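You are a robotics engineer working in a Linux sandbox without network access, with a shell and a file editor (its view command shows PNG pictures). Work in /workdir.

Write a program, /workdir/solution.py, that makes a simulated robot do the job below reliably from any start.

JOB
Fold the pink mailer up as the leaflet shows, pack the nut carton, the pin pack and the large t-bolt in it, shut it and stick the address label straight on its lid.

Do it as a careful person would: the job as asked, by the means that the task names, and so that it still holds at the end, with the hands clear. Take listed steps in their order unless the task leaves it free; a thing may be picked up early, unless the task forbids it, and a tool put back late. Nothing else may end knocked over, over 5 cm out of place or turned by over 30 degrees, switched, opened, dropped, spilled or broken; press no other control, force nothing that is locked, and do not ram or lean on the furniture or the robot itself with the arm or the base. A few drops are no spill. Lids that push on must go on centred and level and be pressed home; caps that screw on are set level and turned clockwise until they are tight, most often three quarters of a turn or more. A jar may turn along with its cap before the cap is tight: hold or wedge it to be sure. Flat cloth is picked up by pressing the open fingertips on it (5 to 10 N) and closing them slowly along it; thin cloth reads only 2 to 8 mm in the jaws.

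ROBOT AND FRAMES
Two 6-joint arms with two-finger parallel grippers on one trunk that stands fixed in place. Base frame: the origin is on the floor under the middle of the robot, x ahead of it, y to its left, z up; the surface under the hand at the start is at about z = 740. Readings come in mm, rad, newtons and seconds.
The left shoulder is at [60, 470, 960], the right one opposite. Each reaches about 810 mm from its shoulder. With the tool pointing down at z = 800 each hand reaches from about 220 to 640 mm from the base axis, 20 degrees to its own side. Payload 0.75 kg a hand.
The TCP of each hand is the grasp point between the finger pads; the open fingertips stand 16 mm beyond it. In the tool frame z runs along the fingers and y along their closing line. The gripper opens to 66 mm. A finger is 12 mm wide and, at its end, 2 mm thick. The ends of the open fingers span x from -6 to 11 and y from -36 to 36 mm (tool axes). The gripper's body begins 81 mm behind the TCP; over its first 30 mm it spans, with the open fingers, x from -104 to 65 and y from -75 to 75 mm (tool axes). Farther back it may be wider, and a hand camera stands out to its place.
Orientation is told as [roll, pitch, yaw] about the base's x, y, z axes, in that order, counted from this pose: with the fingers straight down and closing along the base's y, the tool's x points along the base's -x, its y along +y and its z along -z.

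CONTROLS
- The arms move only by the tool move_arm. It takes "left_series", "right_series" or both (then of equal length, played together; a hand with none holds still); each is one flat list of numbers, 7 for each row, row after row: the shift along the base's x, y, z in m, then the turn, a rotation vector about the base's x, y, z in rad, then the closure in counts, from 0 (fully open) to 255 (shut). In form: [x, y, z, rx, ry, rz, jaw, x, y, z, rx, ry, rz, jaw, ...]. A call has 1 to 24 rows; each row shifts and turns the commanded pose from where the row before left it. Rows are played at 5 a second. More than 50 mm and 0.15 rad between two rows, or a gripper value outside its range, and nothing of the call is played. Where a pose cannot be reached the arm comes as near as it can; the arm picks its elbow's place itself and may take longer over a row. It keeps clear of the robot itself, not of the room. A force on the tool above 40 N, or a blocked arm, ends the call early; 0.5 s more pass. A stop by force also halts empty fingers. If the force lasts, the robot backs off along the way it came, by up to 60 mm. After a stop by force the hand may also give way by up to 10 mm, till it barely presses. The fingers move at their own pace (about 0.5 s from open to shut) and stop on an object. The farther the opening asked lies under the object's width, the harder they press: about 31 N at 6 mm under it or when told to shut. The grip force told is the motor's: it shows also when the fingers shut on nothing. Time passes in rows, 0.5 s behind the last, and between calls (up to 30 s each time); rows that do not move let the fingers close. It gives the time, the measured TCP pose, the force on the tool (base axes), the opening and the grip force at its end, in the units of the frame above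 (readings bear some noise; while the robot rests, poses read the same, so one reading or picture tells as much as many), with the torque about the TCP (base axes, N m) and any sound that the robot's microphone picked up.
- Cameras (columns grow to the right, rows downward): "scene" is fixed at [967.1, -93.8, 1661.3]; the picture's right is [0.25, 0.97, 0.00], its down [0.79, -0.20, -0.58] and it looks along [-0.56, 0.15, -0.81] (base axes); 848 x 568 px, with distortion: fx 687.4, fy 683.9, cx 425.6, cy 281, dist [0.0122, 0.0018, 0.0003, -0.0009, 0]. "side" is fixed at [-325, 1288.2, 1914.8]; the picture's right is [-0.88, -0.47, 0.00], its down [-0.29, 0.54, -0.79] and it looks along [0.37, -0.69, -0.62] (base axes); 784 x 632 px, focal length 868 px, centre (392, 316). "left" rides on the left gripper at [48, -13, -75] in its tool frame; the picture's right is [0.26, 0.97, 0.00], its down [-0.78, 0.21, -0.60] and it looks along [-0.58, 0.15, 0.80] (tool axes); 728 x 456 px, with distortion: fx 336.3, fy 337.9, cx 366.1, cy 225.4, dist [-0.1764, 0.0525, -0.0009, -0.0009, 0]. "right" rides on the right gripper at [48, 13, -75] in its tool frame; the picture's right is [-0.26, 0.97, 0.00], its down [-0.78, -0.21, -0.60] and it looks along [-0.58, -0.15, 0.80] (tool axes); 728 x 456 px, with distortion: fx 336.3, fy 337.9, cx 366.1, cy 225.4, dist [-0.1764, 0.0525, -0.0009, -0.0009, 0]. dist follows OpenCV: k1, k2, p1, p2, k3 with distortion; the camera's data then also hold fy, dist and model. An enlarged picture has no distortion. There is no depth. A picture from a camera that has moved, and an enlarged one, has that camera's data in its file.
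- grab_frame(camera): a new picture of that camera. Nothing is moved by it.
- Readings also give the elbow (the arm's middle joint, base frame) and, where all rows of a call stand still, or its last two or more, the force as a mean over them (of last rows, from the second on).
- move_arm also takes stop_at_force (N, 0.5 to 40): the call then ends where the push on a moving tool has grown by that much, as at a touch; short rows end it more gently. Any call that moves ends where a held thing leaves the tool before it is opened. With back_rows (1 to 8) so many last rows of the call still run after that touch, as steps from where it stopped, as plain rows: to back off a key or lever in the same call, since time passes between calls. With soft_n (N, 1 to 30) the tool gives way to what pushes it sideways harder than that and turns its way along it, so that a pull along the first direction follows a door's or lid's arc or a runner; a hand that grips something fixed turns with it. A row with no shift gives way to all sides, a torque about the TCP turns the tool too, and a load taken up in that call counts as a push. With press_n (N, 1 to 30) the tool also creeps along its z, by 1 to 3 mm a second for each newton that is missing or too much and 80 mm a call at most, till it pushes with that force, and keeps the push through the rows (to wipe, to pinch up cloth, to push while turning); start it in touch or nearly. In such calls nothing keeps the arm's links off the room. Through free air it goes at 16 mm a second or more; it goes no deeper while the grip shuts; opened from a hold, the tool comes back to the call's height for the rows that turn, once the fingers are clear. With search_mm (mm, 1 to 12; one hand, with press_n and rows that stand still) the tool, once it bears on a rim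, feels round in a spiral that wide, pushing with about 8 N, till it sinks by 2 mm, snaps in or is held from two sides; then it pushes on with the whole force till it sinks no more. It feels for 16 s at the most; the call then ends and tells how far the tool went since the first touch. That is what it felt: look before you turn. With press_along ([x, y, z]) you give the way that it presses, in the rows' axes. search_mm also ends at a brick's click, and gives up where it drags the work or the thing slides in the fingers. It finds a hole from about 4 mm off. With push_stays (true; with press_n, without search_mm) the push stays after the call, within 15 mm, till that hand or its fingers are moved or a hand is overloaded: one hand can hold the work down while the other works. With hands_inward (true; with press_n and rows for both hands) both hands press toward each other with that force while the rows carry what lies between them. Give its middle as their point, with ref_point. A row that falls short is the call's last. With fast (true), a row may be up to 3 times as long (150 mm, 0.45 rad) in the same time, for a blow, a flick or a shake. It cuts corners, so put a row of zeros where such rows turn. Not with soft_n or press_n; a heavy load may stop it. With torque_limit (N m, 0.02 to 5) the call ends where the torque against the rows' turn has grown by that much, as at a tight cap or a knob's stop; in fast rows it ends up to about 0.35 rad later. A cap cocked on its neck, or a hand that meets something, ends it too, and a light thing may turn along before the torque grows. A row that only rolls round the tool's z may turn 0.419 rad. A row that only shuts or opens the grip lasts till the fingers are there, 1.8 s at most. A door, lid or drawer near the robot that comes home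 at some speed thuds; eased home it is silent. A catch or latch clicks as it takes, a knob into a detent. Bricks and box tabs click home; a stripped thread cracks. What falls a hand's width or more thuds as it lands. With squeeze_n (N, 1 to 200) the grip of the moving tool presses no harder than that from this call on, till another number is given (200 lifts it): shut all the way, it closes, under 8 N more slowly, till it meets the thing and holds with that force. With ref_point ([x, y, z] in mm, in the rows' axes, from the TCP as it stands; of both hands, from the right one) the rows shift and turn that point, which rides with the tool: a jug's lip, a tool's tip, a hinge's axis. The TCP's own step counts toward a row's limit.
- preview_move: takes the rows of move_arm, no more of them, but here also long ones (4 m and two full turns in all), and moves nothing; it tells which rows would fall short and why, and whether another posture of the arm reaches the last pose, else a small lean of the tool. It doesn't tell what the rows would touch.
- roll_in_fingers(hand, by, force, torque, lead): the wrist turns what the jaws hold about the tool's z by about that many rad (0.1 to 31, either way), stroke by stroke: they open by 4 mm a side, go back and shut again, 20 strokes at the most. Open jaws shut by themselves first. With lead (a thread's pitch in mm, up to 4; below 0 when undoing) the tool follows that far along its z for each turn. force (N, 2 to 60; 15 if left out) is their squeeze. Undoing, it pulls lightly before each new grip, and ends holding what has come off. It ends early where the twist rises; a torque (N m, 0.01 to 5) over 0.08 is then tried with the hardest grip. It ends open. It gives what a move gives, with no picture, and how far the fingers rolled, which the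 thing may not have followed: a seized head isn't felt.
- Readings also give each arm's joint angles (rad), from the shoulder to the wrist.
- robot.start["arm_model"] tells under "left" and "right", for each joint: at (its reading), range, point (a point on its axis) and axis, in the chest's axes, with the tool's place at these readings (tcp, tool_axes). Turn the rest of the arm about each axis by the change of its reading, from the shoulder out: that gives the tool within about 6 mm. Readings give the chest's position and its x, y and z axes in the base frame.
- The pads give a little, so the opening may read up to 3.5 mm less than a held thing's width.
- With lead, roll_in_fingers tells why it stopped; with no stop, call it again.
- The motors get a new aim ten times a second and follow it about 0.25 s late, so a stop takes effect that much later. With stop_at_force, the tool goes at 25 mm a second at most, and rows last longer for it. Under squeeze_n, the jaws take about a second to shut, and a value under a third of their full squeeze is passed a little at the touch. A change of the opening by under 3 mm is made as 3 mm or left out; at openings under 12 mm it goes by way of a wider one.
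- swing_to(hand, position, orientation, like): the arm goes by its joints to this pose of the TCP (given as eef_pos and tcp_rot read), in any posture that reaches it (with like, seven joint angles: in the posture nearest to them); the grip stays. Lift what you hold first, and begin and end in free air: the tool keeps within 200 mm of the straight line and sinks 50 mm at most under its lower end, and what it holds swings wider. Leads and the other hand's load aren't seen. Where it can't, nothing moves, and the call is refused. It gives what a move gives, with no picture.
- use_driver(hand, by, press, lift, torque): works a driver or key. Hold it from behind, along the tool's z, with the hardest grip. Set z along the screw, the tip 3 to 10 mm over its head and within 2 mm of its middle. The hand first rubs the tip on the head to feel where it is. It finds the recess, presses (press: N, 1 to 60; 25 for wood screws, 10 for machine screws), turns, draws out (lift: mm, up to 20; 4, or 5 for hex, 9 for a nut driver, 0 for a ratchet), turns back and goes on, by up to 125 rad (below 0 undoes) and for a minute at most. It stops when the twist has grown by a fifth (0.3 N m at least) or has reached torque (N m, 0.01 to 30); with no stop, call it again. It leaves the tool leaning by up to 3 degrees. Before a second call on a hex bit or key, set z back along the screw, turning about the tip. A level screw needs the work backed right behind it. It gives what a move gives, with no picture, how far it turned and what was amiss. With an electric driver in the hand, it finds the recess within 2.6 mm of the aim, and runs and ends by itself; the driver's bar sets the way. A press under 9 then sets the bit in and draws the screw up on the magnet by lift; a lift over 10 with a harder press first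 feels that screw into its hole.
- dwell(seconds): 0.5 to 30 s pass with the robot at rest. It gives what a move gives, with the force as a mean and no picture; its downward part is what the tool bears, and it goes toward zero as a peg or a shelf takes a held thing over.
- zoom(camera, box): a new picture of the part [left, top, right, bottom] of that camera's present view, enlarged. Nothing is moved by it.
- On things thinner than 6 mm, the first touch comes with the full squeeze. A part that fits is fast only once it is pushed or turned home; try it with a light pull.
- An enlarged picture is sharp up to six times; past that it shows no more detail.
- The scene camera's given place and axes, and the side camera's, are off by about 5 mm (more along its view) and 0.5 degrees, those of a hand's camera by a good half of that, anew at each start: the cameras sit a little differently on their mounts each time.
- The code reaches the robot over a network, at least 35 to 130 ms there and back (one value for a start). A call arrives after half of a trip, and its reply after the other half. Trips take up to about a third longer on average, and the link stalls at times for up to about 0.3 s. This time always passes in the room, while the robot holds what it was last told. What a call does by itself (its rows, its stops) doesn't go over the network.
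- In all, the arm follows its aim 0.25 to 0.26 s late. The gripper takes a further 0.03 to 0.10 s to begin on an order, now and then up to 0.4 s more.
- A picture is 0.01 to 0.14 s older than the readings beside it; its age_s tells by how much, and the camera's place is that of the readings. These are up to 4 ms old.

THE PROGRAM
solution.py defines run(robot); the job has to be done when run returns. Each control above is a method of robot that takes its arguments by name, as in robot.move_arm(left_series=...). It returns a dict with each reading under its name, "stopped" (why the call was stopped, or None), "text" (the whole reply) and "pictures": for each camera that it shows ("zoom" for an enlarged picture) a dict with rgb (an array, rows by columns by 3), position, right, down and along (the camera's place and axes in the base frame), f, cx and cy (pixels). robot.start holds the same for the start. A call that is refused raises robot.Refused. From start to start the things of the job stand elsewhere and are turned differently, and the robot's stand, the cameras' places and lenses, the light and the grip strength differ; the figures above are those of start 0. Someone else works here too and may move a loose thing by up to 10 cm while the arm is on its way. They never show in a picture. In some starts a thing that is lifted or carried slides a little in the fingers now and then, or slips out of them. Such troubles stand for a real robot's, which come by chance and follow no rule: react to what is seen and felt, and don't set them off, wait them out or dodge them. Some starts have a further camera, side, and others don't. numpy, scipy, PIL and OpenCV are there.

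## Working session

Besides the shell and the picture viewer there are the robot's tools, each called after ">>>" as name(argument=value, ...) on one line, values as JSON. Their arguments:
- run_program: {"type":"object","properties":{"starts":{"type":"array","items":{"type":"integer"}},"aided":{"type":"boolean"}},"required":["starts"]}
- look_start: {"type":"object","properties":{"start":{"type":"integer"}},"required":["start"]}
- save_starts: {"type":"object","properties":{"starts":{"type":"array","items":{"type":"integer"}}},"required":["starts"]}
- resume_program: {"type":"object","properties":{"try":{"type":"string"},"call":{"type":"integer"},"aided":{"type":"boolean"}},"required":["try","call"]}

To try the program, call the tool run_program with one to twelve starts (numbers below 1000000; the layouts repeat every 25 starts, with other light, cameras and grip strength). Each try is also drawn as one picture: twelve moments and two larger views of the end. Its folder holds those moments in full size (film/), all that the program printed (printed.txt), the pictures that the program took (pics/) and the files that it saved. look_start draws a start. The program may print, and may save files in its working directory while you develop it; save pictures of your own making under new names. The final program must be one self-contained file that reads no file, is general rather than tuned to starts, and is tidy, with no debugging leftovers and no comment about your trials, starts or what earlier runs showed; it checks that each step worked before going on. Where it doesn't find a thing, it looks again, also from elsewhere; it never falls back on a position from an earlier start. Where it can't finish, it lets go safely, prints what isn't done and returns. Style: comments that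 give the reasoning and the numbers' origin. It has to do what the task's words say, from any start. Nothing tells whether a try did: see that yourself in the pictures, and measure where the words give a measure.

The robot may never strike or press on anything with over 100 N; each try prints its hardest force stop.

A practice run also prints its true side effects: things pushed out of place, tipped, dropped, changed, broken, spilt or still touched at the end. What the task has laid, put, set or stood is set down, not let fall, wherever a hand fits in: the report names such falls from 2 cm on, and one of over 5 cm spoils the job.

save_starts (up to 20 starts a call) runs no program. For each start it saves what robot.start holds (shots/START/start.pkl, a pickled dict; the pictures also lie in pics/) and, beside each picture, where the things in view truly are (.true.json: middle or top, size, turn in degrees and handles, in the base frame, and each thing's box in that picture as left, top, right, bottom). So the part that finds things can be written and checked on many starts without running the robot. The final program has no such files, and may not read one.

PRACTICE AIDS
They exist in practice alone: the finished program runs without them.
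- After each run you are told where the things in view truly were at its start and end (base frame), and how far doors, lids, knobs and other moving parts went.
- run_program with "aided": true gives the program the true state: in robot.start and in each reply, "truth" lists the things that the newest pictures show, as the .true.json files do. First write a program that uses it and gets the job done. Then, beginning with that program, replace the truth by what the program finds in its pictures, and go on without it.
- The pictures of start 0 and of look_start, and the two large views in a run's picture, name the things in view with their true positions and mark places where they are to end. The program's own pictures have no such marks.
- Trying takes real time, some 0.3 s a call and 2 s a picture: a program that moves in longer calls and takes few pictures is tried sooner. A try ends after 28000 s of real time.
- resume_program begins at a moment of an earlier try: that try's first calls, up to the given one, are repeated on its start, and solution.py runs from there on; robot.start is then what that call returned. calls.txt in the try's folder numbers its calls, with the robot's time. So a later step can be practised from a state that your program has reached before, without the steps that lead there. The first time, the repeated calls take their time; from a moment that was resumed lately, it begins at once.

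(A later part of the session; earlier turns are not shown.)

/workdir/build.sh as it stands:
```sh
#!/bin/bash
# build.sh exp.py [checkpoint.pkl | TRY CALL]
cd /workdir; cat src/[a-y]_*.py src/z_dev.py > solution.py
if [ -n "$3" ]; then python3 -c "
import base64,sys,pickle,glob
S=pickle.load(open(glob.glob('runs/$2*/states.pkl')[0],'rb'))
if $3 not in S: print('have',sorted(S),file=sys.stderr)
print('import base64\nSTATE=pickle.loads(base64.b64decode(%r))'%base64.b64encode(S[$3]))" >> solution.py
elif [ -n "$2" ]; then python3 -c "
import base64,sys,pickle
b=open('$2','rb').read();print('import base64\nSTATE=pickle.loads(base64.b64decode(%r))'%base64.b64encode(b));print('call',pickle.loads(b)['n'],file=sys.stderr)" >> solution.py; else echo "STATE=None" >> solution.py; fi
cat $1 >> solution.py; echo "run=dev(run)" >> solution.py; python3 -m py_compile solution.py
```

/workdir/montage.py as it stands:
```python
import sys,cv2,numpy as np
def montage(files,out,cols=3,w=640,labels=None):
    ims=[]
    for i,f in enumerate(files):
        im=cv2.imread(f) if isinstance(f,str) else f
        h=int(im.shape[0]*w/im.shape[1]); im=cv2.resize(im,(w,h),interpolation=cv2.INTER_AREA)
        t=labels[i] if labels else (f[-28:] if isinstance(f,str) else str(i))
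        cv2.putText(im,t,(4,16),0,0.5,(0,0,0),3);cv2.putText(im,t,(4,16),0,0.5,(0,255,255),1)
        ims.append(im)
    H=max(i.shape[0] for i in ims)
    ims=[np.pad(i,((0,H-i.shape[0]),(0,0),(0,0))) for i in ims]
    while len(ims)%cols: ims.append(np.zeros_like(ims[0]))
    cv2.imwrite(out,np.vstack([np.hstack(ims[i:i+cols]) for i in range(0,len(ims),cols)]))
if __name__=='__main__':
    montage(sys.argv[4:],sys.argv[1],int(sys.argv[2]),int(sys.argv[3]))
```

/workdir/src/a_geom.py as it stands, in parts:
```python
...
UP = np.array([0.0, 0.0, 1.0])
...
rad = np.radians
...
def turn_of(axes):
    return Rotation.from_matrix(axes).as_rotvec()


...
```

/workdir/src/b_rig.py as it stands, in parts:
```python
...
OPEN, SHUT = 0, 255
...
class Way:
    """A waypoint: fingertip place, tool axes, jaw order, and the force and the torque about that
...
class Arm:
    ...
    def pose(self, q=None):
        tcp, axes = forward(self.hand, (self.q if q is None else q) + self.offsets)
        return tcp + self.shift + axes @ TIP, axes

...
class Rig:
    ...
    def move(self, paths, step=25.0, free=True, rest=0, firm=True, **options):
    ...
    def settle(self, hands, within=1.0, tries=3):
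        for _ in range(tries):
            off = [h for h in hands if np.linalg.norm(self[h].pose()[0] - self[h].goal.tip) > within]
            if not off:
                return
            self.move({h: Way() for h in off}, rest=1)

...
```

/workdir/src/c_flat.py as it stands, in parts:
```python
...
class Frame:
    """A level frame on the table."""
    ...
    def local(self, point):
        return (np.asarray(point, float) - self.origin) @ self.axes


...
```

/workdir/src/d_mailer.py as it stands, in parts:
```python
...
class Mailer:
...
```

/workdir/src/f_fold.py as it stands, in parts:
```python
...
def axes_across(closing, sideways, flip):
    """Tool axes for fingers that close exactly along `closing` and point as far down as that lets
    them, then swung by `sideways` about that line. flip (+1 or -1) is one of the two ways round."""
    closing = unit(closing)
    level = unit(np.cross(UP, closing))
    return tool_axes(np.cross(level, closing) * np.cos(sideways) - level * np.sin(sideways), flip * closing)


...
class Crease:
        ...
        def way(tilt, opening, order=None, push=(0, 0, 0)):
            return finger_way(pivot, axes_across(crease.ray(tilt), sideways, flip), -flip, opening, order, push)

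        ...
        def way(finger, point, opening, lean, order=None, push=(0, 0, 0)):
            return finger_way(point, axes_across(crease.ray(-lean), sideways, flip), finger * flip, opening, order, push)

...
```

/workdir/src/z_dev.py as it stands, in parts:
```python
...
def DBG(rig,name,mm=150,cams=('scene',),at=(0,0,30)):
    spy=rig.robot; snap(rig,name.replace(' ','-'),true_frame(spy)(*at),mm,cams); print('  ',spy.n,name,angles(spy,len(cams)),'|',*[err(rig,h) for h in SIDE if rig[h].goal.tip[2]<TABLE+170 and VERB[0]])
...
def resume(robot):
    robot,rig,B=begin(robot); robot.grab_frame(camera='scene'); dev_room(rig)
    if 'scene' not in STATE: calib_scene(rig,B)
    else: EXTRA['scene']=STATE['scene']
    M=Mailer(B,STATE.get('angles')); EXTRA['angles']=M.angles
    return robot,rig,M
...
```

```bash
cd /workdir && cat src/z_dev.py; echo ------; cat e19.py; echo ------; cat e20.py; echo -----; cat e21.py; echo ----; cat e5.py; cat mock.py
```

```text
import pickle, time, copy
np.set_printoptions(precision=1, suppress=True, linewidth=170)
class Spy:
    """dev wrapper: counts calls, keeps pictures, prints events"""
    def __init__(s, robot):
        s._r=robot; s.start=robot.start; s.Refused=robot.Refused; s.n=0; s.log=[]; s.truth={}; s.t=0; s.tag=''; s.quiet=False
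        s._truth(robot.start)
    def _truth(s,r):
        for t in r.get('truth') or []: s.truth[t['name'].replace('pink mailer ','')]=dict(t,call=s.n)
    def __getattr__(s,name):
        f=getattr(s._r,name)
        def g(**k):
            r=f(**k); s.n+=1; s._truth(r); s.t=r.get('time_s',s.t); s.last=r
            for l in r['text'].split('\n'):
                if any(x in l for x in('short','stopped','sound','hear','click','thud','slip','left the')) and name!='preview_move': print('   ! call',s.n,l[:150])
            return r
        return g
def dev_state(rig,**more):
    return dict(arms={h:{k:(dict(v.__dict__) if isinstance(v,Way) else v) for k,v in a.__dict__.items() if k!='eye'} for h,a in rig.arms.items()},**more)
def checkpoint(rig,name,**more):
    spy=rig.robot; print('== checkpoint',name,'call',spy.n,'t',spy.t)
    pickle.dump(dev_state(rig,n=spy.n,v=1,**more),open('cp_%s.pkl'%name,'wb'))
def restore(rig,st):
    for h,d in st['arms'].items():
        for k,v in d.items():
            if k=='goal': w=Way(); w.__dict__.update(v); v=w
            if k!='lookout': setattr(rig[h],k,v)
    rig.robot.n=st['n']
    for a in rig.arms.values(): a.goal.tip=a.pose(a.aim-a.drag*a.play)[0] if st.get('v',0)==0 else a.goal.tip
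def true_frame(spy):
    m=spy.truth['pink mailer']; return Frame(*m['centre'][:2],rad(m['yaw']+90))
def err(rig,h):
    a=rig[h]; p,R=a.pose(); return '%s dP %s dR %.1f F %s op %.1f'%(h[0],p-a.goal.tip,np.degrees(np.linalg.norm(turn_of(R@a.goal.axes.T))),a.force,a.opening)
def snap(rig,name,point,mm=130,cams=('scene',)):
    if rig.robot.start.get('mock'): return
    spy=rig.robot
    for cam in cams:
        if cam in SIDE: rgb=spy.grab_frame(camera=cam)['pictures'][cam]['rgb']
        else:
            c=Camera(CAMS[cam]); u=c.project(point); h=mm*c.focal[0]/((point-c.place)@c.axes[:,2]); H,W=c.rgb.shape[:2]; w=h*W/H
            l=np.clip(u[0]-w,0,W-2*w);t=np.clip(u[1]-h,0,H-2*h)
            rgb=spy.zoom(camera=cam,box=[int(x) for x in(l,t,l+2*w,t+2*h)])['pictures']['zoom']['rgb']
        cv2.imwrite('s_%03d_%s_%s.jpg'%(spy.n,name,cam),rgb[...,::-1])
CAMS={}
def angles(spy,fresh=3):
    ab=lambda n:n.replace('right ','R').replace('left ','L').replace(' wall','').replace('wall ','').replace('front','F').replace('back','B').replace(' ear','ear').replace('lid wing','wing')
    m=spy.truth['pink mailer']
    return 'box %s yaw %d tilt %s | '%(m['centre'],m['yaw']+90,m['tilt'])+' '.join('%s=%d'%(ab(n),t['now']) for n,t in sorted(spy.truth.items()) if 'now' in t and t['call']>spy.n-fresh and abs(t['now'])>1.5)
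def leaning(hand,tip,lean,swing=0.,roll=0.):
    d=tip-shoulder(hand)
    return about_z(np.arctan2(d[1],d[0]))@about_x(swing)@about_y(-lean)@DOWN_TOOL@about_z(roll)
def begin(robot):
    robot=Spy(robot); rig=Rig(robot); restore(rig,STATE); CAMS.update(STATE['cams'])
    return robot,rig,Frame(*STATE['B'])

STATES={}; EXTRA={}
_move=Rig.move
def _logged(rig,*a,**k):
    STATES[rig.robot.n]=pickle.dumps(dev_state(rig,n=rig.robot.n,v=1,**{**{k:v for k,v in (STATE or {}).items() if k in('B','cams')},**EXTRA})); STATES['rig']=rig
    return _move(rig,*a,**k)
Rig.move=_logged
def dev(f):
    def run(robot):
        try: f(robot)
        finally:
            rig=STATES.pop('rig',None)
            if rig:
                STATES[rig.robot.n]=pickle.dumps(dev_state(rig,n=rig.robot.n,v=1,**{**{k:v for k,v in (STATE or {}).items() if k in('B','cams')},**EXTRA}))
                pickle.dump(STATES,open('states.pkl','wb')); print('last call',rig.robot.n)
    return run

TN={'front':'front wall','back':'back wall','lid':'lid','flap':'tuck flap'}
for _s in SIDE: TN.update({_s+' front ear':_s+' front ear',_s+' back ear':_s+' back ear',_s+' outer':_s+' outer wall',_s+' top':_s+' wall top',_s+' inner':_s+' inner wall',_s+' wing':_s+' lid wing'})
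def true_mailer(spy,old=None):
    A=dict(old.angles) if old else dict.fromkeys(PANELS,0.)
    for k,n in TN.items():
        if n in spy.truth: A[k]=spy.truth[n]['now']
    m=spy.truth['pink mailer']; return Mailer(Frame(*m['centre'][:2],rad(m['yaw']+90)),A)
def DBG(rig,name,mm=150,cams=('scene',),at=(0,0,30)):
    spy=rig.robot; snap(rig,name.replace(' ','-'),true_frame(spy)(*at),mm,cams); print('  ',spy.n,name,angles(spy,len(cams)),'|',*[err(rig,h) for h in SIDE if rig[h].goal.tip[2]<TABLE+170 and VERB[0]])
def dev_room(rig):
    T=rig.robot.truth; pts=[PLATE]
    if 'address label' in T:
        t=T['address label']; F=Frame(*t['centre'][:2],rad(t['yaw'])); pts.append(F(block_rims((-60,-40,0),(60,102,76),15)))
    rig.room=np.vstack(pts)

def calib_scene(rig,B):
    if rig.robot.start.get('mock'): return
    c=rig.look('scene'); f=camera_from_blank(c,B)[0]; EXTRA['scene']=(f.place-c.place,f.axes@c.axes.T)
def scene_cam(rig,point=None,mm=260):
    spy=rig.robot; d,R=EXTRA.get('scene') or STATE['scene']; EXTRA['scene']=(d,R)
    if point is None: c=rig.look('scene')
    else:
        c=Camera(CAMS['scene']); u=c.project(point); h=mm*c.focal[0]/((point-c.place)@c.axes[:,2]); H,W=c.rgb.shape[:2]; w=h*W/H
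        l=np.clip(u[0]-w,0,W-2*w);t=np.clip(u[1]-h,0,H-2*h)
        c=Camera(spy.zoom(camera='scene',box=[int(x) for x in(l,t,l+2*w,t+2*h)])['pictures']['zoom'])
    return c.at(c.place+d,R@c.axes)
def survey_flat(rig,B,name='sv'):
    if rig.robot.start.get('mock'): return B
    cam=scene_cam(rig,B(50,0,0),200); pink,light=pinkness(cam.rgb); x=vec(*B.origin[:2],B.yaw)
    cv2.imwrite('s_%03d_%s.jpg'%(rig.robot.n,name),cam.rgb[...,::-1])
    for reach in(24,12,6,3):
        F=Frame(*x); P=F(OUTLINE+CARD*UP); ok=cam.shows(P); p,px,n=find_edges(cam,pink,light,P[ok],F.way(OUTWARD)[ok],reach); L=F.local(p)
        f=least_squares(lambda x:((cam.project(Frame(*x)(L))-px)*n).sum(1),x,loss='cauchy',f_scale=max(reach/6,.5),x_scale=[1,1,.01]); x=f.x
    print('   survey',x[:2],'%.2f'%np.degrees(x[2]),'hits',(abs(f.fun)<1).sum(),'|',angles(rig.robot,1)); EXTRA['B']=tuple(x); return Frame(*x)

NSTEP=[2]
def STEP(rig,hand,ways,name,n=None,**k):
    """dev: play the ways in parts, with a picture and the true angles after each"""
    for part in np.array_split(np.arange(len(ways)),n or NSTEP[0]):
        rig.move({hand:[ways[i] for i in part]},**k); DBG(rig,name)
def refresh(rig,M,name='sv',home=True):
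    if home:
        for h in SIDE: go_home(rig,h,M.cloud())
    B=survey_flat(rig,M.frame,name)
    if rig.robot.start.get('mock'): return M
    all_truth(rig)
    M=Mailer(B,true_mailer(rig.robot,M).angles); EXTRA['angles']=M.angles
    if home and KEEP[0]:
        pts=np.vstack([M.cloud(),M.point('base',RIMS['base'])]); cams=[rig.look_at(h,pts) for h in SIDE]
        for h,c in zip(SIDE,cams): cv2.imwrite('h_%03d_%s.jpg'%(rig.robot.n,h),c.rgb[...,::-1])
        pickle.dump(dict(cams=[(c.picture,c.place,c.axes) for c in cams],B=(*B.origin[:2],B.yaw),angles=M.angles),open('view_%03d.pkl'%rig.robot.n,'wb'))
    return M
KEEP=[1]
def resume(robot):
    robot,rig,B=begin(robot); robot.grab_frame(camera='scene'); dev_room(rig)
    if 'scene' not in STATE: calib_scene(rig,B)
    else: EXTRA['scene']=STATE['scene']
    M=Mailer(B,STATE.get('angles')); EXTRA['angles']=M.angles
    return robot,rig,M
VERB=[1]
def all_truth(rig):
    """dev: zoom on parts so that the truth lists every panel"""
    spy=rig.robot; B=true_frame(spy)
    for p in((-60,0,30),(150,0,30)):
        c=Camera(CAMS['scene']); u=c.project(B(*p)); H,W=c.rgb.shape[:2]
        spy.zoom(camera='scene',box=[int(x) for x in np.clip((u[0]-75,u[1]-50,u[0]+75,u[1]+50),0,(W,H,W,H))])
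_choices=choices
def choices(rig,hand,options,stroke,card=(),others=(),count=1,limit=6.0):
    r=_choices(rig,hand,options,stroke,card,others,count,limit)
    if (not r and len(options)<40 and WHY[0]) or WHY[0]>1:
        for c,o in options[:40]:
            W=stroke(o); f=follow(rig[hand],W)
            if f is None: print('  why',hand,np.round(np.hstack(o),2).tolist(),'no reach',[(lambda q:None if q is None else int(np.argmax((q<JOINT_MIN+.08)|(q>JOINT_MAX-.08))) if ((q<JOINT_MIN+.08)|(q>JOINT_MAX-.08)).any() else '.')(rig[hand].joints_for(w.tip,w.axes)) for w in W]); continue
            P=f[0]; I=lambda x:np.array(x).astype(int)
            print('  why',hand,np.round(np.hstack(o),2).tolist(),'post %.1f'%f[1],'table',int(min(p.points[36:,2].min() for p in P)-TABLE),'room',I([p.gap_to(rig.room) for p in P]).min(),'card',I([p.gap_to(card) for p in P]),'arm',I([min([p.gap_to_arm(x) for x in others] or [50]) for p in P]))
    return r
WHY=[1]
def survey(rig,M,hands=SIDE):
    for h in hands: go_home(rig,h,M.cloud())
    if rig.robot.start.get('mock'): return M
    rig.robot.grab_frame(camera='scene'); all_truth(rig); T=true_mailer(rig.robot,M); B=T.frame; B=Frame(B.origin[0]-2,B.origin[1],B.yaw)
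    if np.linalg.norm(B.origin-M.frame.origin)<1.6 and abs(B.yaw-M.frame.yaw)<.013: B=M.frame
    M=Mailer(B,T.angles); EXTRA['angles']=M.angles; EXTRA['B']=(*B.origin[:2],B.yaw); print('   seen',rig.robot.n,angles(rig.robot,3))
    if hands and KEEP[0]:
        pts=np.vstack([M.cloud(),M.point('base',RIMS['base'])]); cams=[rig.look_at(h,pts) for h in hands]
        for h,c in zip(hands,cams): cv2.imwrite('h_%03d_%s.jpg'%(rig.robot.n,h),c.rgb[...,::-1])
        pickle.dump(dict(cams=[(c.picture,c.place,c.axes) for c in cams],B=(*B.origin[:2],B.yaw),angles=M.angles),open('view_%03d.pkl'%rig.robot.n,'wb'))
    return M
------
NSTEP[0]=1
def run(robot):
    robot,rig,M=resume(robot); mock=robot.start.get('mock')
    def after(guess):
        nonlocal M
        M=refresh(rig,M.bent(guess)); print('== call',robot.n,'t',robot.t,guess)
    after({})
    for h,s in SIDE.items():
        n=h+' inner'
        pinch_lift(rig,M,n,56.8,(0,),5.5,45,10);after({n:20})
    for i in range(3):
        if M.angles['front']<5:
            pinch_lift(rig,M,'front',58.3,(-40,40),3.5,30,12);after({'front':10})
    fold_over(rig,'left',M,'front',58.3,(-35,-55),[(22,-20),(22,-50)],143,8);after({'front':85})
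    for h,s in SIDE.items():
        fold_front_ear(rig,h,M);after({h+' front ear':92})
    for h,s in SIDE.items():
        n=h+' back ear'
        pinch_lift(rig,M,n,49,(0,),12,35,9);after({n:15})
        fold_over(rig,h,M,n,49,(0,),[(80,-20*s),(30,-20*s),(30,-50*s)],178,0.5,inset=10);after({n:92})
------
NSTEP[0]=2
def run(robot):
    robot,rig,M=resume(robot); mock=robot.start.get('mock')
    M=raise_back(rig,'right',M); M=survey(rig,M,['left']); DBG(rig,'held'); print('== call',robot.n)
    roll_side(rig,'left',M)
-----
def run(robot):
    robot,rig,M=resume(robot); h='left'
    def show(n):
        print(robot.last['text'][-300:] if n=='a' else '', [k for k in robot.last if 'left' not in k and 'right' not in k] if n=='a' else ''); DBG(rig,n,60,('scene','right','left'),at=(0,85,30))
    rig.move({h:[Way(push=-15*UP)]*5},free=False); show('a')
    for op in (9,12,18,30):
        rig.move({h:[Way(jaw=jaw_for(op))]*5},free=False); show('open%d'%op)
----
def leaning(hand,tip,lean,swing=0.,roll=0.):
    d=tip-shoulder(hand)
    return about_z(np.arctan2(d[1],d[0]))@about_x(swing)@about_y(-lean)@DOWN_TOOL@about_z(roll)
def calibrate(rig,blank):
    views=[]
    for hand,s in SIDE.items():
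        for (u,v,z),lean,swing,roll in[((-40,130,230),.1,0,-.6),((-60,110,150),.45,.3,-.9),((-40,40,140),.35,-.3,0.),((60,100,130),.1,.25,.7),((20,190,130),.55,-.1,.2),((-30,120,210),-.1,-.2,-.3)]:
            tip=blank(u,v*s,z); R=leaning(hand,tip,lean,swing*s,roll*s)
            while True:
                q=rig[hand].joints_for(tip,R)
                if q is not None and q[2]>.55: break
                tip=tip+10*unit(shoulder(hand)-tip)
            rig.move({hand:Way(tip,R,OPEN)},step=35,rest=1)
            arm=rig[hand]; print(err(rig,hand),q)
            told=Camera(rig.robot.grab_frame(camera=hand)['pictures'][hand])
            o=camera_from_blank(told,blank)
            if o: views.append((hand,(arm.q,arm.tcp,arm.tcp_axes),told,*o))
        tip=vec(300,330*s,950); rig.move({hand:Way(tip,leaning(hand,tip,0.),OPEN)},step=35)
    blank,mis=fit_arms(rig,views,blank)
    print(mis,blank.origin,np.degrees(blank.yaw))
    for a in rig.arms.values():
        a.goal=Way(*a.pose(),a.goal.jaw); print(np.degrees(a.offsets),a.shift,a.mount[:3],np.degrees(a.mount[3:]))
    return blank
def run(robot):
    robot=Spy(robot); rig=Rig(robot); CAMS.update(robot.start['pictures'])
    B=calibrate(rig,true_frame(robot))
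    checkpoint(rig,'cal',B=(*B.origin[:2],B.yaw),cams={k:dict(v,rgb=np.zeros(v['rgb'].shape[:2]+(0,),'u1')) for k,v in CAMS.items()})
    data=[]
    for h,s in SIDE.items():
        a=rig[h]; tip=B(0,20*s,0); R=leaning(h,tip,.4)
        rig.move({h:Way(tip+30*UP,R,SHUT)}); print(err(rig,h)); rig.settle([h]); print(err(rig,h))
        for z in(10,5,3,1.6):
            rig.move({h:Way(tip+z*UP)},step=5,rest=1,free=z>4); print(z,err(rig,h))
        ra=unit((tip-shoulder(h))*[1,1,0]); la=np.cross(UP,ra)
        for F in([0,0,-3],[0,0,-6],[0,0,-10],[0,0,-15],[0,0,-20],[0,0,-15],[0,0,-10]):
            rig.move({h:Way(push=F)},rest=2,free=False); print(F,err(rig,h),((a.aim-a.q)*1e3).round(0))
            data.append((h,a.q,a.aim.copy(),a.force,robot.last[h+'_torque']))
        for d in(ra,la):
          for f in(1,2,0,-1,-2,0):
            rig.move({h:Way(push=d*f-15*UP)},rest=2,free=False); print(d*f,err(rig,h),((a.aim-a.q)*1e3).round(0))
            data.append((h,a.q,a.aim.copy(),a.force,robot.last[h+'_torque']))
        rig.move({h:Way(tip+60*UP)});print(err(rig,h))
        tip=vec(300,330*s,950); rig.move({h:Way(tip,leaning(h,tip,0.),OPEN)},step=35)
    pickle.dump(data,open('data.pkl','wb'))
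"""kinematic dry run of solution.py: python3 mock.py [start]"""
import sys,pickle,runpy,json,glob,os,time,numpy as np
s=int(sys.argv[1]) if len(sys.argv)>1 else 0
os.makedirs('/tmp/mock',exist_ok=True);os.chdir('/tmp/mock')
G=runpy.run_path('/workdir/solution.py');globals().update({k:G[k] for k in('forward','inverse','turn','Rotation','DOWN_TOOL','SIDE')})
class Robot:
    Refused=RuntimeError
    def __init__(r):
        r.start=pickle.load(open(f'/workdir/shots/{s}/start.pkl','rb'));r.start['mock']=True
        r.start['truth']=[t for f in glob.glob(f'/workdir/shots/{s}/pics/*.true.json') for t in json.load(open(f))['things']]
        r.q={h:np.delete(r.start[h+'_joint angles'],2) for h in SIDE};r.op={h:66 for h in SIDE};r.t=0
        if G['STATE']: r.q={h:G['STATE']['arms'][h]['aim'] for h in SIDE}
    def reply(r,**k):
        d=dict(text='',stopped=None,time_s=r.t,pictures={},**{})
        for h in SIDE:
            p,R=forward(h,r.q[h]);d.update({h+'_eef_pos':p,h+'_tcp_rot':Rotation.from_matrix(R@DOWN_TOOL).as_euler('xyz'),h+'_joint angles':np.insert(r.q[h],2,0),h+'_opening':r.op[h],h+'_contact_force':np.zeros(3),h+'_torque':np.zeros(3),h+'_gripper_force':0})
        d.update(k);return d
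    def move_arm(r,**k):
        for h in SIDE:
            if h+'_series' in k:
                rows=np.reshape(k[h+'_series'],(-1,7));assert len(rows)<=24
                for w in rows:
                    assert np.linalg.norm(w[:3])<=.05 and np.linalg.norm(w[3:6])<=.15 and 0<=w[6]<=255,w
                    p,R=forward(h,r.q[h]);r.q[h]=inverse(h,p+w[:3]*1e3,turn(w[3:6])@R,r.q[h]);r.op[h]=66*(1-w[6]/255)
        r.t+=.2*len(rows)+.7;return r.reply()
    def grab_frame(r,camera): return r.reply(pictures={camera:r.start['pictures'][camera]})
    def zoom(r,camera,box): return r.reply(pictures={'zoom':r.start['pictures'][camera]})
    def dwell(r,seconds): return r.reply()
t=time.time();G['run'](Robot());print('cpu',round(time.time()-t,1))
```

```bash
cd /workdir && ls runs/033_start0/ | head -40; cat runs/033_start0/printed.txt | tail -20; python3 montage.py v/a.png 2 700 runs/033_start0/s_362_open30_left.jpg runs/033_start0/s_361_open30_right.jpg runs/033_start0/s_360_open30_scene.jpg
```

```text
calls.txt
film
film.png
pics
printed.txt
s_344_a_scene.jpg
s_345_a_right.jpg
s_346_a_left.jpg
s_348_open9_scene.jpg
s_349_open9_right.jpg
s_350_open9_left.jpg
s_352_open12_scene.jpg
s_353_open12_right.jpg
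s_354_open12_left.jpg
s_356_open18_scene.jpg
s_357_open18_right.jpg
s_358_open18_left.jpg
s_360_open30_scene.jpg
s_361_open30_right.jpg
s_362_open30_left.jpg
solution.py
states.pkl
per_force: 30.9
right_joint angles: [1.232, 0.738, 0.0, 1.691, -1.218, 0.942, -0.904]
right_elbow: [142.0, -238.2, 1142.0]
left joints allow a turn about the tool's z of: [0.698, -5.411]
chest position: [-0.3, -0.1, 960.0]
chest axes: [[1.0, 0.0, 0.0003], [0.0, 1.0, 0.0001], [-0.0003, -0.0001, 1.0]] ['stopped', 'text', 'time_s', 'chest position', 'chest axes', 'truth', 'pictures']
   346 a box [361.0, 5.0, 741.0] yaw -9 tilt 0 | LBear=89 LFear=89 Linner=106 Louter=89 Ltop=74 RBear=89 RFear=93 | l dP [ 0.3 -1.9  0.8] dR 0.3 F [ 3.4 -5.4 13.3] op 5.4 r dP [ 0.7 -0.8 -0.4] dR 1.8 F [-0.4 -0.8  8.9] op 0.9
 
   350 open9 box [361.0, 7.0, 741.0] yaw -9 tilt 0 | LBear=89 LFear=89 Linner=104 Louter=89 Ltop=73 RBear=88 RFear=93 | l dP [-0.3 -1.  -2.7] dR 0.2 F [ 2.2 -3.5 -3.4] op 8.8 r dP [-0.7  0.9 -0.3] dR 2.0 F [-0.5 -0.5  8.7] op 0.9
 
   354 open12 box [361.0, 7.0, 741.0] yaw -9 tilt 0 | LBear=89 LFear=89 Linner=103 Louter=89 Ltop=73 RBear=88 RFear=93 | l dP [-0.9  0.7 -2.8] dR 0.3 F [ 2.8 -5.1 -3.5] op 12.0 r dP [-0.7  0.9 -0.3] dR 2.0 F [-0.8 -0.6  8.9] op 0.9
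 
   358 open18 box [361.0, 7.0, 741.0] yaw -9 tilt 0 | LBear=89 LFear=89 Linner=103 Louter=89 Ltop=73 RBear=88 RFear=93 | l dP [-2.   2.6 -2.4] dR 0.9 F [-1.8  1.5 -3. ] op 18.0 r dP [-0.7  0.9 -0.3] dR 2.0 F [-0.5 -0.8  9.1] op 0.9
 
   362 open30 box [361.0, 7.0, 741.0] yaw -9 tilt 0 | LBear=89 LFear=89 Linner=103 Louter=89 Ltop=73 RBear=88 RFear=93 | l dP [ 0.8 -0.9 -1.3] dR 0.3 F [ 3.9 -5.3 -3.5] op 30.0 r dP [-0.7  0.9 -0.3] dR 2.0 F [-0.8 -0.9  9.1] op 0.9
last call 362
```

View /workdir/v/a.png

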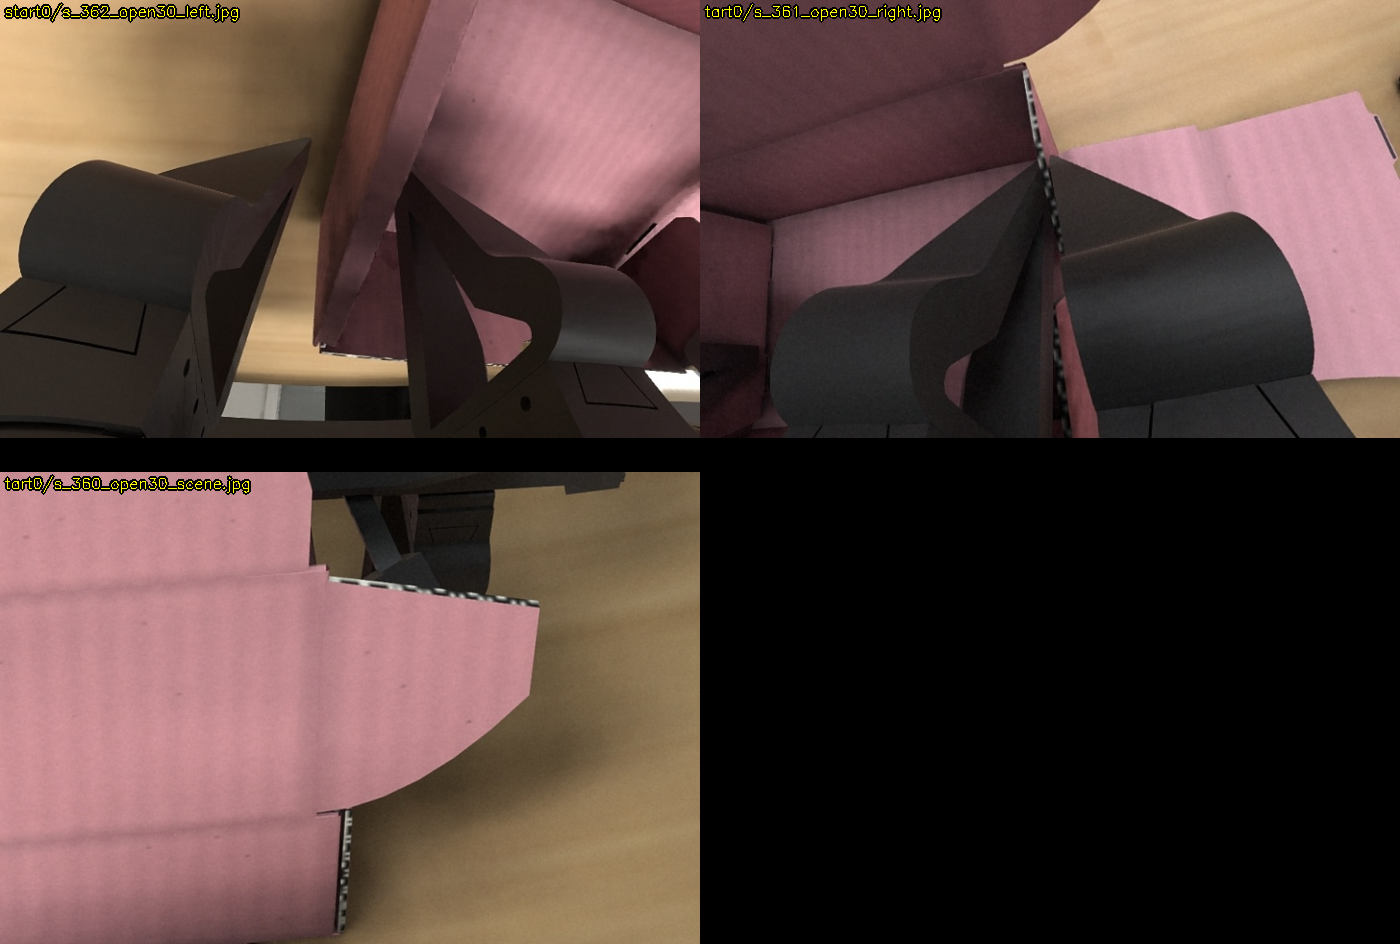

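```bash
cd /workdir && python3 -c "
import json,glob
for f in glob.glob('shots/0/pics/*.true.json'):
    d=json.load(open(f))
    print(f, [k for k in d if k!='things'])
    for t in d['things']: print('  ',t)
" | cut -c1-420 | head -40; grep -n -i "click\|sound" runs/03*/printed.txt runs/03*/calls.txt | head; tail -5 runs/033_start0/calls.txt | cut -c1-200
```

```text
shots/0/pics/000_side.true.json ['time_s']
   {'name': 'pink mailer', 'centre': [361.0, 2.0, 741.0], 'size': [171.0, 107.0, 2.0], 'yaw': -93.0, 'tilt': 0, 'foot_top_z': [740.0, 742.0], 'box': [352, 301, 413, 359]}
   {'name': 'nut carton', 'centre': [427.0, 401.0, 760.0], 'size': [30.0, 78.0, 17.0], 'yaw': 60.0, 'tilt': 0, 'foot_top_z': [752.0, 769.0], 'box': [245, 410, 278, 447]}
   {'name': 'pink mailer inside', 'top': [365.0, 2.0, 742.0], 'size': [132.0, 81.0], 'yaw': -93.0}
   {'name': 'pin pack', 'centre': [395.0, 338.0, 761.0], 'size': [20.0, 70.0, 18.0], 'yaw': 60.0, 'tilt': 0, 'foot_top_z': [752.0, 770.0], 'box': [282, 397, 308, 428]}
   {'name': 'large t-bolt', 'centre': [462.0, 461.0, 760.0], 'size': [34.0, 90.0, 16.0], 'yaw': 60.0, 'tilt': 0, 'foot_top_z': [752.0, 768.0], 'box': [208, 421, 240, 462]}
   {'name': 'address label', 'centre': [299.0, -318.0, 815.0], 'size': [60.0, 80.0, 0.0], 'yaw': -76.0, 'tilt': 0, 'foot_top_z': [814.0, 816.0], 'box': [464, 226, 503, 245]}
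   {'name': 'pink mailer front wall', 'centre': [279.0, 7.0, 741.0], 'moves': 'turns', 'axis': [0.05, 1.0, 0.0], 'pivot': [308.0, 5.0, 741.0], 'now': 0.0, 'shut_open': [90.0, 0.0], 'box': [396, 320, 459, 364]}
   {'name': 'pink mailer right outer wall', 'centre': [355.0, -112.0, 741.0], 'moves': 'turns', 'axis': [-1.0, 0.05, 0.0], 'pivot': [357.0, -83.0, 741.0], 'now': -0.0, 'shut_open': [90.0, 0.0]}
   {'name': 'pink mailer back wall', 'centre': [444.0, -2.0, 741.0], 'moves': 'turns', 'axis': [-0.05, -1.0, 0.0], 'pivot': [414.0, 0.0, 741.0], 'now': -0.0, 'shut_open': [90.0, 0.0], 'box': [330, 292, 394, 341]}
   {'name': 'pink mailer right front ear', 'centre': [275.0, -100.0, 741.0], 'handles': [[278.0, -118.0, 741.0]], 'moves': 'turns', 'axis': [-1.0, 0.05, 0.0], 'pivot': [274.0, -77.0, 741.0], 'now': -0.0, 'shut_open': [90.0, 0.0], 'box': [447, 305, 463, 324]}
   {'name': 'pink mailer right wall top', 'centre': [353.0, -144.0, 741.0], 'moves': 'turns', 'axis': [-1.0, 0.05, 0.0], 'pivot': [354.0, -141.0, 741.0], 'now': 0.0, 'shut_open': [90.0, 0.0]}
   {'name': 'pink mailer right back ear', 'centre': [436.0, -108.0, 741.0], 'handles': [[431.0, -126.0, 741.0]], 'moves': 'turns', 'axis': [-1.0, 0.05, 0.0], 'pivot': [440.0, -85.0, 741.0], 'now': 0.0, 'shut_open': [90.0, 0.0], 'box': [373, 285, 393, 300]}
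   {'name': 'pink mailer right inner wall', 'centre': [352.0, -174.0, 741.0], 'handles': [[351.0, -195.0, 741.0]], 'moves': 'turns', 'axis': [-1.0, 0.05, 0.0], 'pivot': [353.0, -146.0, 741.0], 'now': 0.0, 'shut_open': [90.0, 0.0]}
   {'name': 'pink mailer left outer wall', 'centre': [367.0, 117.0, 741.0], 'moves': 'turns', 'axis': [1.0, -0.05, 0.0], 'pivot': [366.0, 88.0, 741.0], 'now': -0.0, 'shut_open': [90.0, 0.0], 'box': [336, 342, 395, 375]}
   {'name': 'pink mailer left front ear', 'centre': [286.0, 113.0, 741.0], 'handles': [[291.0, 131.0, 741.0]], 'moves': 'turns', 'axis': [1.0, -0.05, 0.0], 'pivot': [282.0, 90.0, 741.0], 'now': -0.0, 'shut_open': [90.0, 0.0], 'box': [386, 359, 412, 379]}
   {'name': 'pink mailer left back ear', 'centre': [447.0, 105.0, 741.0], 'handles': [[444.0, 123.0, 741.0]], 'moves': 'turns', 'axis': [1.0, -0.05, 0.0], 'pivot': [448.0, 81.0, 741.0], 'now': 0.0, 'shut_open': [90.0, 0.0], 'box': [323, 332, 352, 353]}
shots/0/pics/000_scene.true.json ['time_s']
   {'name': 'pink mailer', 'centre': [361.0, 2.0, 741.0], 'size': [171.0, 107.0, 2.0], 'yaw': -93.0, 'tilt': 0, 'foot_top_z': [740.0, 742.0], 'box': [326, 268, 443, 341]}
   {'name': 'nut carton', 'centre': [427.0, 401.0, 760.0], 'size': [30.0, 78.0, 17.0], 'yaw': 60.0, 'tilt': 0, 'foot_top_z': [752.0, 769.0], 'box': [617, 254, 643, 301]}
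   {'name': 'pink mailer inside', 'top': [365.0, 2.0, 742.0], 'size': [132.0, 81.0], 'yaw': -93.0}
   {'name': 'pin pack', 'centre': [395.0, 338.0, 761.0], 'size': [20.0, 70.0, 18.0], 'yaw': 60.0, 'tilt': 0, 'foot_top_z': [752.0, 770.0], 'box': [578, 250, 597, 291]}
   {'name': 'large t-bolt', 'centre': [462.0, 461.0, 760.0], 'size': [34.0, 90.0, 16.0], 'yaw': 60.0, 'tilt': 0, 'foot_top_z': [752.0, 768.0], 'box': [660, 262, 686, 314]}
   {'name': 'address label', 'centre': [299.0, -318.0, 815.0], 'size': [60.0, 80.0, 0.0], 'yaw': -76.0, 'tilt': 0, 'foot_top_z': [814.0, 816.0], 'box': [135, 262, 190, 316]}
   {'name': 'pink mailer front wall', 'centre': [279.0, 7.0, 741.0], 'moves': 'turns', 'axis': [0.05, 1.0, 0.0], 'pivot': [308.0, 5.0, 741.0], 'now': 0.0, 'shut_open': [90.0, 0.0], 'box': [322, 242, 427, 285]}
   {'name': 'pink mailer right outer wall', 'centre': [355.0, -112.0, 741.0], 'moves': 'turns', 'axis': [-1.0, 0.05, 0.0], 'pivot': [357.0, -83.0, 741.0], 'now': -0.0, 'shut_open': [90.0, 0.0], 'box': [290, 285, 335, 348]}
   {'name': 'pink mailer back wall', 'centre': [444.0, -2.0, 741.0], 'moves': 'turns', 'axis': [-0.05, -1.0, 0.0], 'pivot': [414.0, 0.0, 741.0], 'now': -0.0, 'shut_open': [90.0, 0.0], 'box': [335, 321, 450, 373]}
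   {'name': 'pink mailer right front ear', 'centre': [275.0, -100.0, 741.0], 'handles': [[278.0, -118.0, 741.0]], 'moves': 'turns', 'axis': [-1.0, 0.05, 0.0], 'pivot': [274.0, -77.0, 741.0], 'now': -0.0, 'shut_open': [90.0, 0.0], 'box': [294, 258, 327, 289]}
   {'name': 'pink mailer right wall top', 'centre': [353.0, -144.0, 741.0], 'moves': 'turns', 'axis': [-1.0, 0.05, 0.0], 'pivot': [354.0, -141.0, 741.0], 'now': 0.0, 'shut_open': [90.0, 0.0], 'box': [287, 292, 296, 347]}
   {'name': 'pink mailer right back ear', 'centre': [436.0, -108.0, 741.0], 'handles': [[431.0, -126.0, 741.0]], 'moves': 'turns', 'axis': [-1.0, 0.05, 0.0], 'pivot': [440.0, -85.0, 741.0], 'now': 0.0, 'shut_open': [90.0, 0.0], 'box': [304, 342, 341, 374]}
   {'name': 'pink mailer right inner wall', 'centre': [352.0, -174.0, 741.0], 'handles': [[351.0, -195.0, 741.0]], 'moves': 'turns', 'axis': [-1.0, 0.05, 0.0], 'pivot': [353.0, -146.0, 741.0], 'now': 0.0, 'shut_open': [90.0, 0.0], 'box': [251, 293, 294, 352]}
   {'name': 'pink mailer left outer wall', 'centre': [367.0, 117.0, 741.0], 'moves': 'turns', 'axis': [1.0, -0.05, 0.0], 'pivot': [366.0, 88.0, 741.0], 'now': -0.0, 'shut_open': [90.0, 0.0], 'box': [428, 262, 478, 322]}
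   {'name': 'pink mailer left front ear', 'centre': [286.0, 113.0, 741.0], 'handles': [[291.0, 131.0, 741.0]], 'moves': 'turns', 'axis': [1.0, -0.05, 0.0], 'pivot': [282.0, 90.0, 741.0], 'now': -0.0, 'shut_open': [90.0, 0.0], 'box': [420, 241, 455, 268]}
   {'name': 'pink mailer left back ear', 'centre': [447.0, 105.0, 741.0], 'handles': [[444.0, 123.0, 741.0]], 'moves': 'turns', 'axis': [1.0, -0.05, 0.0], 'pivot': [448.0, 81.0, 741.0], 'now': 0.0, 'shut_open': [90.0, 0.0], 'box': [441, 318, 478, 352]}
shots/0/pics/000_right.true.json ['time_s']
   {'name': 'pink mailer', 'centre': [361.0, 2.0, 741.0], 'size': [171.0, 107.0, 2.0], 'yaw': -93.0, 'tilt': 0, 'foot_top_z': [740.0, 742.0], 'box': [303, -5, 508, 144]}
   {'name': 'nut carton', 'centre': [427.0, 401.0, 760.0], 'size': [30.0, 78.0, 17.0], 'yaw': 60.0, 'tilt': 0, 'foot_top_z': [752.0, 769.0]}
   {'name': 'pink mailer inside', 'top': [365.0, 2.0, 742.0], 'size': [132.0, 81.0], 'yaw': -93.0}
   {'name': 'pin pack', 'centre': [395.0, 338.0, 761.0], 'size': [20.0, 70.0, 18.0], 'yaw': 60.0, 'tilt': 0, 'foot_top_z': [752.0, 770.0], 'box': [726, 69, 743, 93]}
   {'name': 'large t-bolt', 'centre': [462.0, 461.0, 760.0], 'size': [34.0, 90.0, 16.0], 'yaw': 60.0, 'tilt': 0, 'foot_top_z': [752.0, 768.0]}
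358 528.6 s grab_frame
359 530.2 s move_arm
360 530.2 s zoom
361 530.4 s grab_frame
362 530.5 s grab_frame
```

```bash
cd /workdir && cat > e22.py <<'EOF'
def run(robot):
    robot,rig,M=resume(robot); h='left'; M=Mailer(Frame(359,7,rad(-9)),M.angles); B=M.frame
    def show(n): DBG(rig,n,60,('scene','right'),at=(0,85,30))
    a=rig[h]; R=a.goal.axes; print(B.local(a.goal.tip), B.axes.T@R)
    rig.move({h:Way(a.goal.tip+50*UP)},step=12)
    R2=axes_across(B.way(1,0,0),0,1)
    if (R2[:,0]@B.way(0,1,0))*0+np.linalg.norm(turn_of(R2@R.T))>1.7: R2=axes_across(B.way(1,0,0),0,-1)
    # flat tips across the wall's top
    R2=R
    p=B(0,83,62)
    rig.move({h:Way(p+10*UP,R2,SHUT)},rest=4); rig.settle([h]); show('above')
    for f in(0,5,10,15,22,30):
        rig.move({h:Way(p-3*UP,push=-f*UP)},step=4,rest=3,free=False); show('press%d'%f); print(B.local(a.pose()[0]))
    rig.move({h:Way(p+20*UP)},step=8,rest=3,free=False); show('off')
EOF
./build.sh e22.py 033 362
```

```text
(no output)
```

>>> resume_program(try="033_start0", call=362, aided=true)

```text
start 0: the program ran to its end; ended at 548 s after 28 calls; force stops 0; side effects: parcel right back ear is still touched; picture: runs/034_start0/film.png
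truly, at the start (base frame, mm): pink mailer middle [361.0, 2.0, 741.0], turned -93.0 degrees; nut carton middle [427.0, 401.0, 760.0], turned 60.0 degrees; pink mailer inside top [365.0, 2.0, 742.0], turned -93.0 degrees; pin pack middle [395.0, 338.0, 761.0], turned 60.0 degrees; large t-bolt middle [462.0, 461.0, 760.0], turned 60.0 degrees; address label middle [299.0, -318.0, 815.0], turned -76.0 degrees; pink mailer front wall middle [279.0, 7.0, 741.0], turned to 0.0 degrees (shut 90.0, open 0.0); pink mailer right outer wall middle [355.0, -112.0, 741.0], turned to -0.0 degrees (shut 90.0, open 0.0); pink mailer back wall middle [444.0, -2.0, 741.0], turned to -0.0 degrees (shut 90.0, open 0.0); pink mailer right front ear middle [275.0, -100.0, 741.0], turned to -0.0 degrees (shut 90.0, open 0.0); pink mailer right wall top middle [353.0, -144.0, 741.0], turned to 0.0 degrees (shut 90.0, open 0.0); pink mailer right back ear middle [436.0, -108.0, 741.0], turned to 0.0 degrees (shut 90.0, open 0.0); pink mailer right inner wall middle [352.0, -174.0, 741.0], turned to 0.0 degrees (shut 90.0, open 0.0); pink mailer left outer wall middle [367.0, 117.0, 741.0], turned to -0.0 degrees (shut 90.0, open 0.0); pink mailer left front ear middle [286.0, 113.0, 741.0], turned to -0.0 degrees (shut 90.0, open 0.0); pink mailer left back ear middle [447.0, 105.0, 741.0], turned to 0.0 degrees (shut 90.0, open 0.0)
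truly, at the end (base frame, mm): pink mailer middle [361.0, 7.0, 741.0], turned -99.0 degrees; nut carton middle [427.0, 401.0, 760.0], turned 60.0 degrees; pink mailer inside top [365.0, 6.0, 742.0], turned -99.0 degrees; pin pack middle [395.0, 338.0, 761.0], turned 60.0 degrees; large t-bolt middle [462.0, 461.0, 760.0], turned 60.0 degrees; address label middle [299.0, -318.0, 815.0], turned -76.0 degrees; pink mailer right back ear middle [378.0, -81.0, 769.0], turned to 88.4 degrees (shut 90.0, open 0.0); pink mailer left wall top middle [374.0, 89.0, 800.0], turned to 73.4 degrees (shut 90.0, open 0.0); pink mailer right front ear middle [316.0, -69.0, 771.0], turned to 93.8 degrees (shut 90.0, open 0.0); pink mailer right outer wall middle [343.0, -107.0, 741.0], turned to 0.8 degrees (shut 90.0, open 0.0); pink mailer left lid wing middle [432.0, 96.0, 853.0], turned to 0.6 degrees (shut 90.0, open 0.0); pink mailer left inner wall middle [374.0, 86.0, 772.0], turned to 103.7 degrees (shut 90.0, open 0.0); pink mailer left outer wall middle [375.0, 92.0, 770.0], turned to 89.6 degrees (shut 90.0, open 0.0); pink mailer left front ear middle [342.0, 94.0, 771.0], turned to 89.4 degrees (shut 90.0, open 0.0); pink mailer right lid wing middle [401.0, -100.0, 853.0], turned to 0.4 degrees (shut 90.0, open 0.0); pink mailer right wall top middle [338.0, -138.0, 742.0], turned to 0.8 degrees (shut 90.0, open 0.0)
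truly, parts that move: pink mailer front wall turns from 90 (shut) to 0 (open) degrees: 0 at the start, 0 to 0 on the way, 0 at the end; pink mailer right outer wall turns from 90 (shut) to 0 (open) degrees: -0 at the start, -0 to 0.8 on the way, 0.8 at the end; pink mailer back wall turns from 90 (shut) to 0 (open) degrees: -0 at the start, -0 to -0 on the way, -0 at the end; pink mailer right front ear turns from 90 (shut) to 0 (open) degrees: -0 at the start, -0 to 93.8 on the way, 93.8 at the end; pink mailer right wall top turns from 90 (shut) to 0 (open) degrees: 0 at the start, 0 to 0.8 on the way, 0.8 at the end; pink mailer right back ear turns from 90 (shut) to 0 (open) degrees: 0 at the start, 0 to 89.2 on the way, 88.4 at the end; pink mailer right inner wall turns from 90 (shut) to 0 (open) degrees: 0 at the start, 0 to 0 on the way, 0 at the end; pink mailer left outer wall turns from 90 (shut) to 0 (open) degrees: -0 at the start, -0 to 90.5 on the way, 89.6 at the end
[-17.   82.4  16.2] [[ 1. -0. -0.]
 [ 0. -1. -0.]
 [-0.  0. -1.]]
   369 above box [361.0, 7.0, 741.0] yaw -9 tilt 0 | LBear=89 LFear=89 Linner=103 Louter=89 Ltop=73 RBear=88 RFear=93 | l dP [0.2 0.3 0.1] dR 0.1 F [ 4.9 -5.  -3. ] op 0.0 r dP [-0.7  0.9 -0.3] dR 2.0 F [-0.4 -0.1  8.6] op 0.9
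   372 press0 box [361.0, 7.0, 741.0] yaw -9 tilt 0 | LBear=89 LFear=90 Linner=104 Louter=90 Ltop=72 RBear=88 RFear=93 | l dP [-0.1 -0.2  2. ] dR 0.3 F [ 1.6 -1.5  6.3] op 0.0 r dP [-0.7  0.9 -0.3] dR 2.0 F [-0.3 -0.4  8.1] op 0.9
[-0.1 82.8 61. ]
   375 press5 box [361.0, 7.0, 741.0] yaw -9 tilt 0 | LBear=90 LFear=90 Linner=104 Louter=90 Ltop=72 RBear=88 RFear=93 | l dP [ 0.  -0.3  1.6] dR 0.2 F [-4.9  6.8  8.3] op 0.0 r dP [-0.7  0.9 -0.3] dR 2.0 F [-0.2 -0.5  8.5] op 0.9
[ 0.1 82.7 60.6]
   378 press10 box [361.0, 7.0, 741.0] yaw -9 tilt 0 | LBear=90 LFear=90 Linner=104 Louter=90 Ltop=72 RBear=88 RFear=93 | l dP [0.4 0.1 1.6] dR 0.1 F [-5.1  6.6 13.7] op 0.0 r dP [-0.7  0.9 -0.3] dR 2.0 F [-0.2 -0.6  8. ] op 0.9
[ 0.4 83.2 60.6]
   381 press15 box [361.0, 7.0, 741.0] yaw -9 tilt 0 | LBear=90 LFear=90 Linner=104 Louter=90 Ltop=73 RBear=88 RFear=93 | l dP [0.2 0.4 1.1] dR 0.1 F [ 0.5  0.4 19.7] op 0.0 r dP [-0.7  0.9 -0.3] dR 2.0 F [ 0.  -0.3  8.3] op 0.9
[ 0.2 83.4 60.1]
   384 press22 box [361.0, 7.0, 741.0] yaw -9 tilt 0 | LBear=90 LFear=90 Linner=104 Louter=90 Ltop=73 RBear=88 RFear=93 | l dP [-0.2 -0.6  1.6] dR 0.2 F [ 2.4 -1.1 28.4] op 0.0 r dP [-0.7  0.9 -0.3] dR 2.0 F [-0.2 -0.1  8.2] op 0.9
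[-0.1 82.4 60.6]
   387 press30 box [361.0, 7.0, 741.0] yaw -9 tilt 0 | LBear=90 LFear=90 Linner=103 Louter=90 Ltop=73 RBear=88 RFear=93 | l dP [ 0.  -0.3  1.6] dR 0.3 F [-0.7  2.8 33.4] op 0.0 r dP [-0.8  1.2 -0.5] dR 2.1 F [-0.2 -0.4  8.4] op 0.9
[ 0.1 82.7 60.6]
   390 off box [361.0, 7.0, 741.0] yaw -9 tilt 0 | LFear=89 Linner=103 Louter=89 Ltop=73 RBear=88 RFear=93 | l dP [ 0.8 -0.6  2.9] dR 0.1 F [-0.7  0.8 -3.8] op 0.0 r dP [-0.7  0.9 -0.3] dR 2.1 F [-1.1 -0.6  9.1] op 0.9
last call 390
```

```bash
cd /workdir && grep -h "! call" runs/*/printed.txt | cut -c1-110 | sed 's/call [0-9]*//' | sort | uniq -c | sort -rn | head -20; python3 -c "
import cv2
a=cv2.imread('v/blank_rect.png');print(a.shape)
"; ls runs/034_start0/ | head -30; python3 montage.py v/a.png 2 700 v/blank_rect.png runs/034_start0/s_390_off_right.jpg runs/034_start0/s_387_press30_right.jpg
```

```text
      4    !  right hand out of reach, approached as far as the arm can: row 1 (row 1: the arm can't take that
      2    !  stopped in row 5 (left hand): the force on the tool passed its limit at 50 N (the readings are fr
      1    !  stopped in row 6 (left hand): the force on the tool passed its limit at 42 N (the readings are fr
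      1    !  stopped in row 5 (left hand): the force on the tool passed its limit at 57 N (the readings are fr
      1    !  stopped in row 5 (left hand): the force on the tool passed its limit at 40 N (the readings are fr
      1    !  stopped in row 4 (left hand): the force on the tool passed its limit at 56 N (the readings are fr
      1    !  stopped in row 4 (left hand): the force on the tool passed its limit at 53 N (the readings are fr
      1    !  stopped in row 3 (left hand): the force on the tool passed its limit at 59 N (the readings are fr
      1    !  stopped in row 2 (left hand): the force on the tool passed its limit at 55 N (the readings are fr
      1    !  right hand out of reach, approached as far as the arm can: row 13 (row 13: the arm can't take th
      1    !  left hand out of reach, approached as far as the arm can: row 8 (row 8: the arm would meet the oth
      1    !  left hand out of reach, approached as far as the arm can: row 1 (row 1: the arm would meet the ot
(1350, 1260, 3)
calls.txt
film
film.png
pics
printed.txt
s_368_above_scene.jpg
s_369_above_right.jpg
s_371_press0_scene.jpg
s_372_press0_right.jpg
s_374_press5_scene.jpg
s_375_press5_right.jpg
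s_377_press10_scene.jpg
s_378_press10_right.jpg
s_380_press15_scene.jpg
s_381_press15_right.jpg
s_383_press22_scene.jpg
s_384_press22_right.jpg
s_386_press30_scene.jpg
s_387_press30_right.jpg
s_389_off_scene.jpg
s_390_off_right.jpg
solution.py
states.pkl
```

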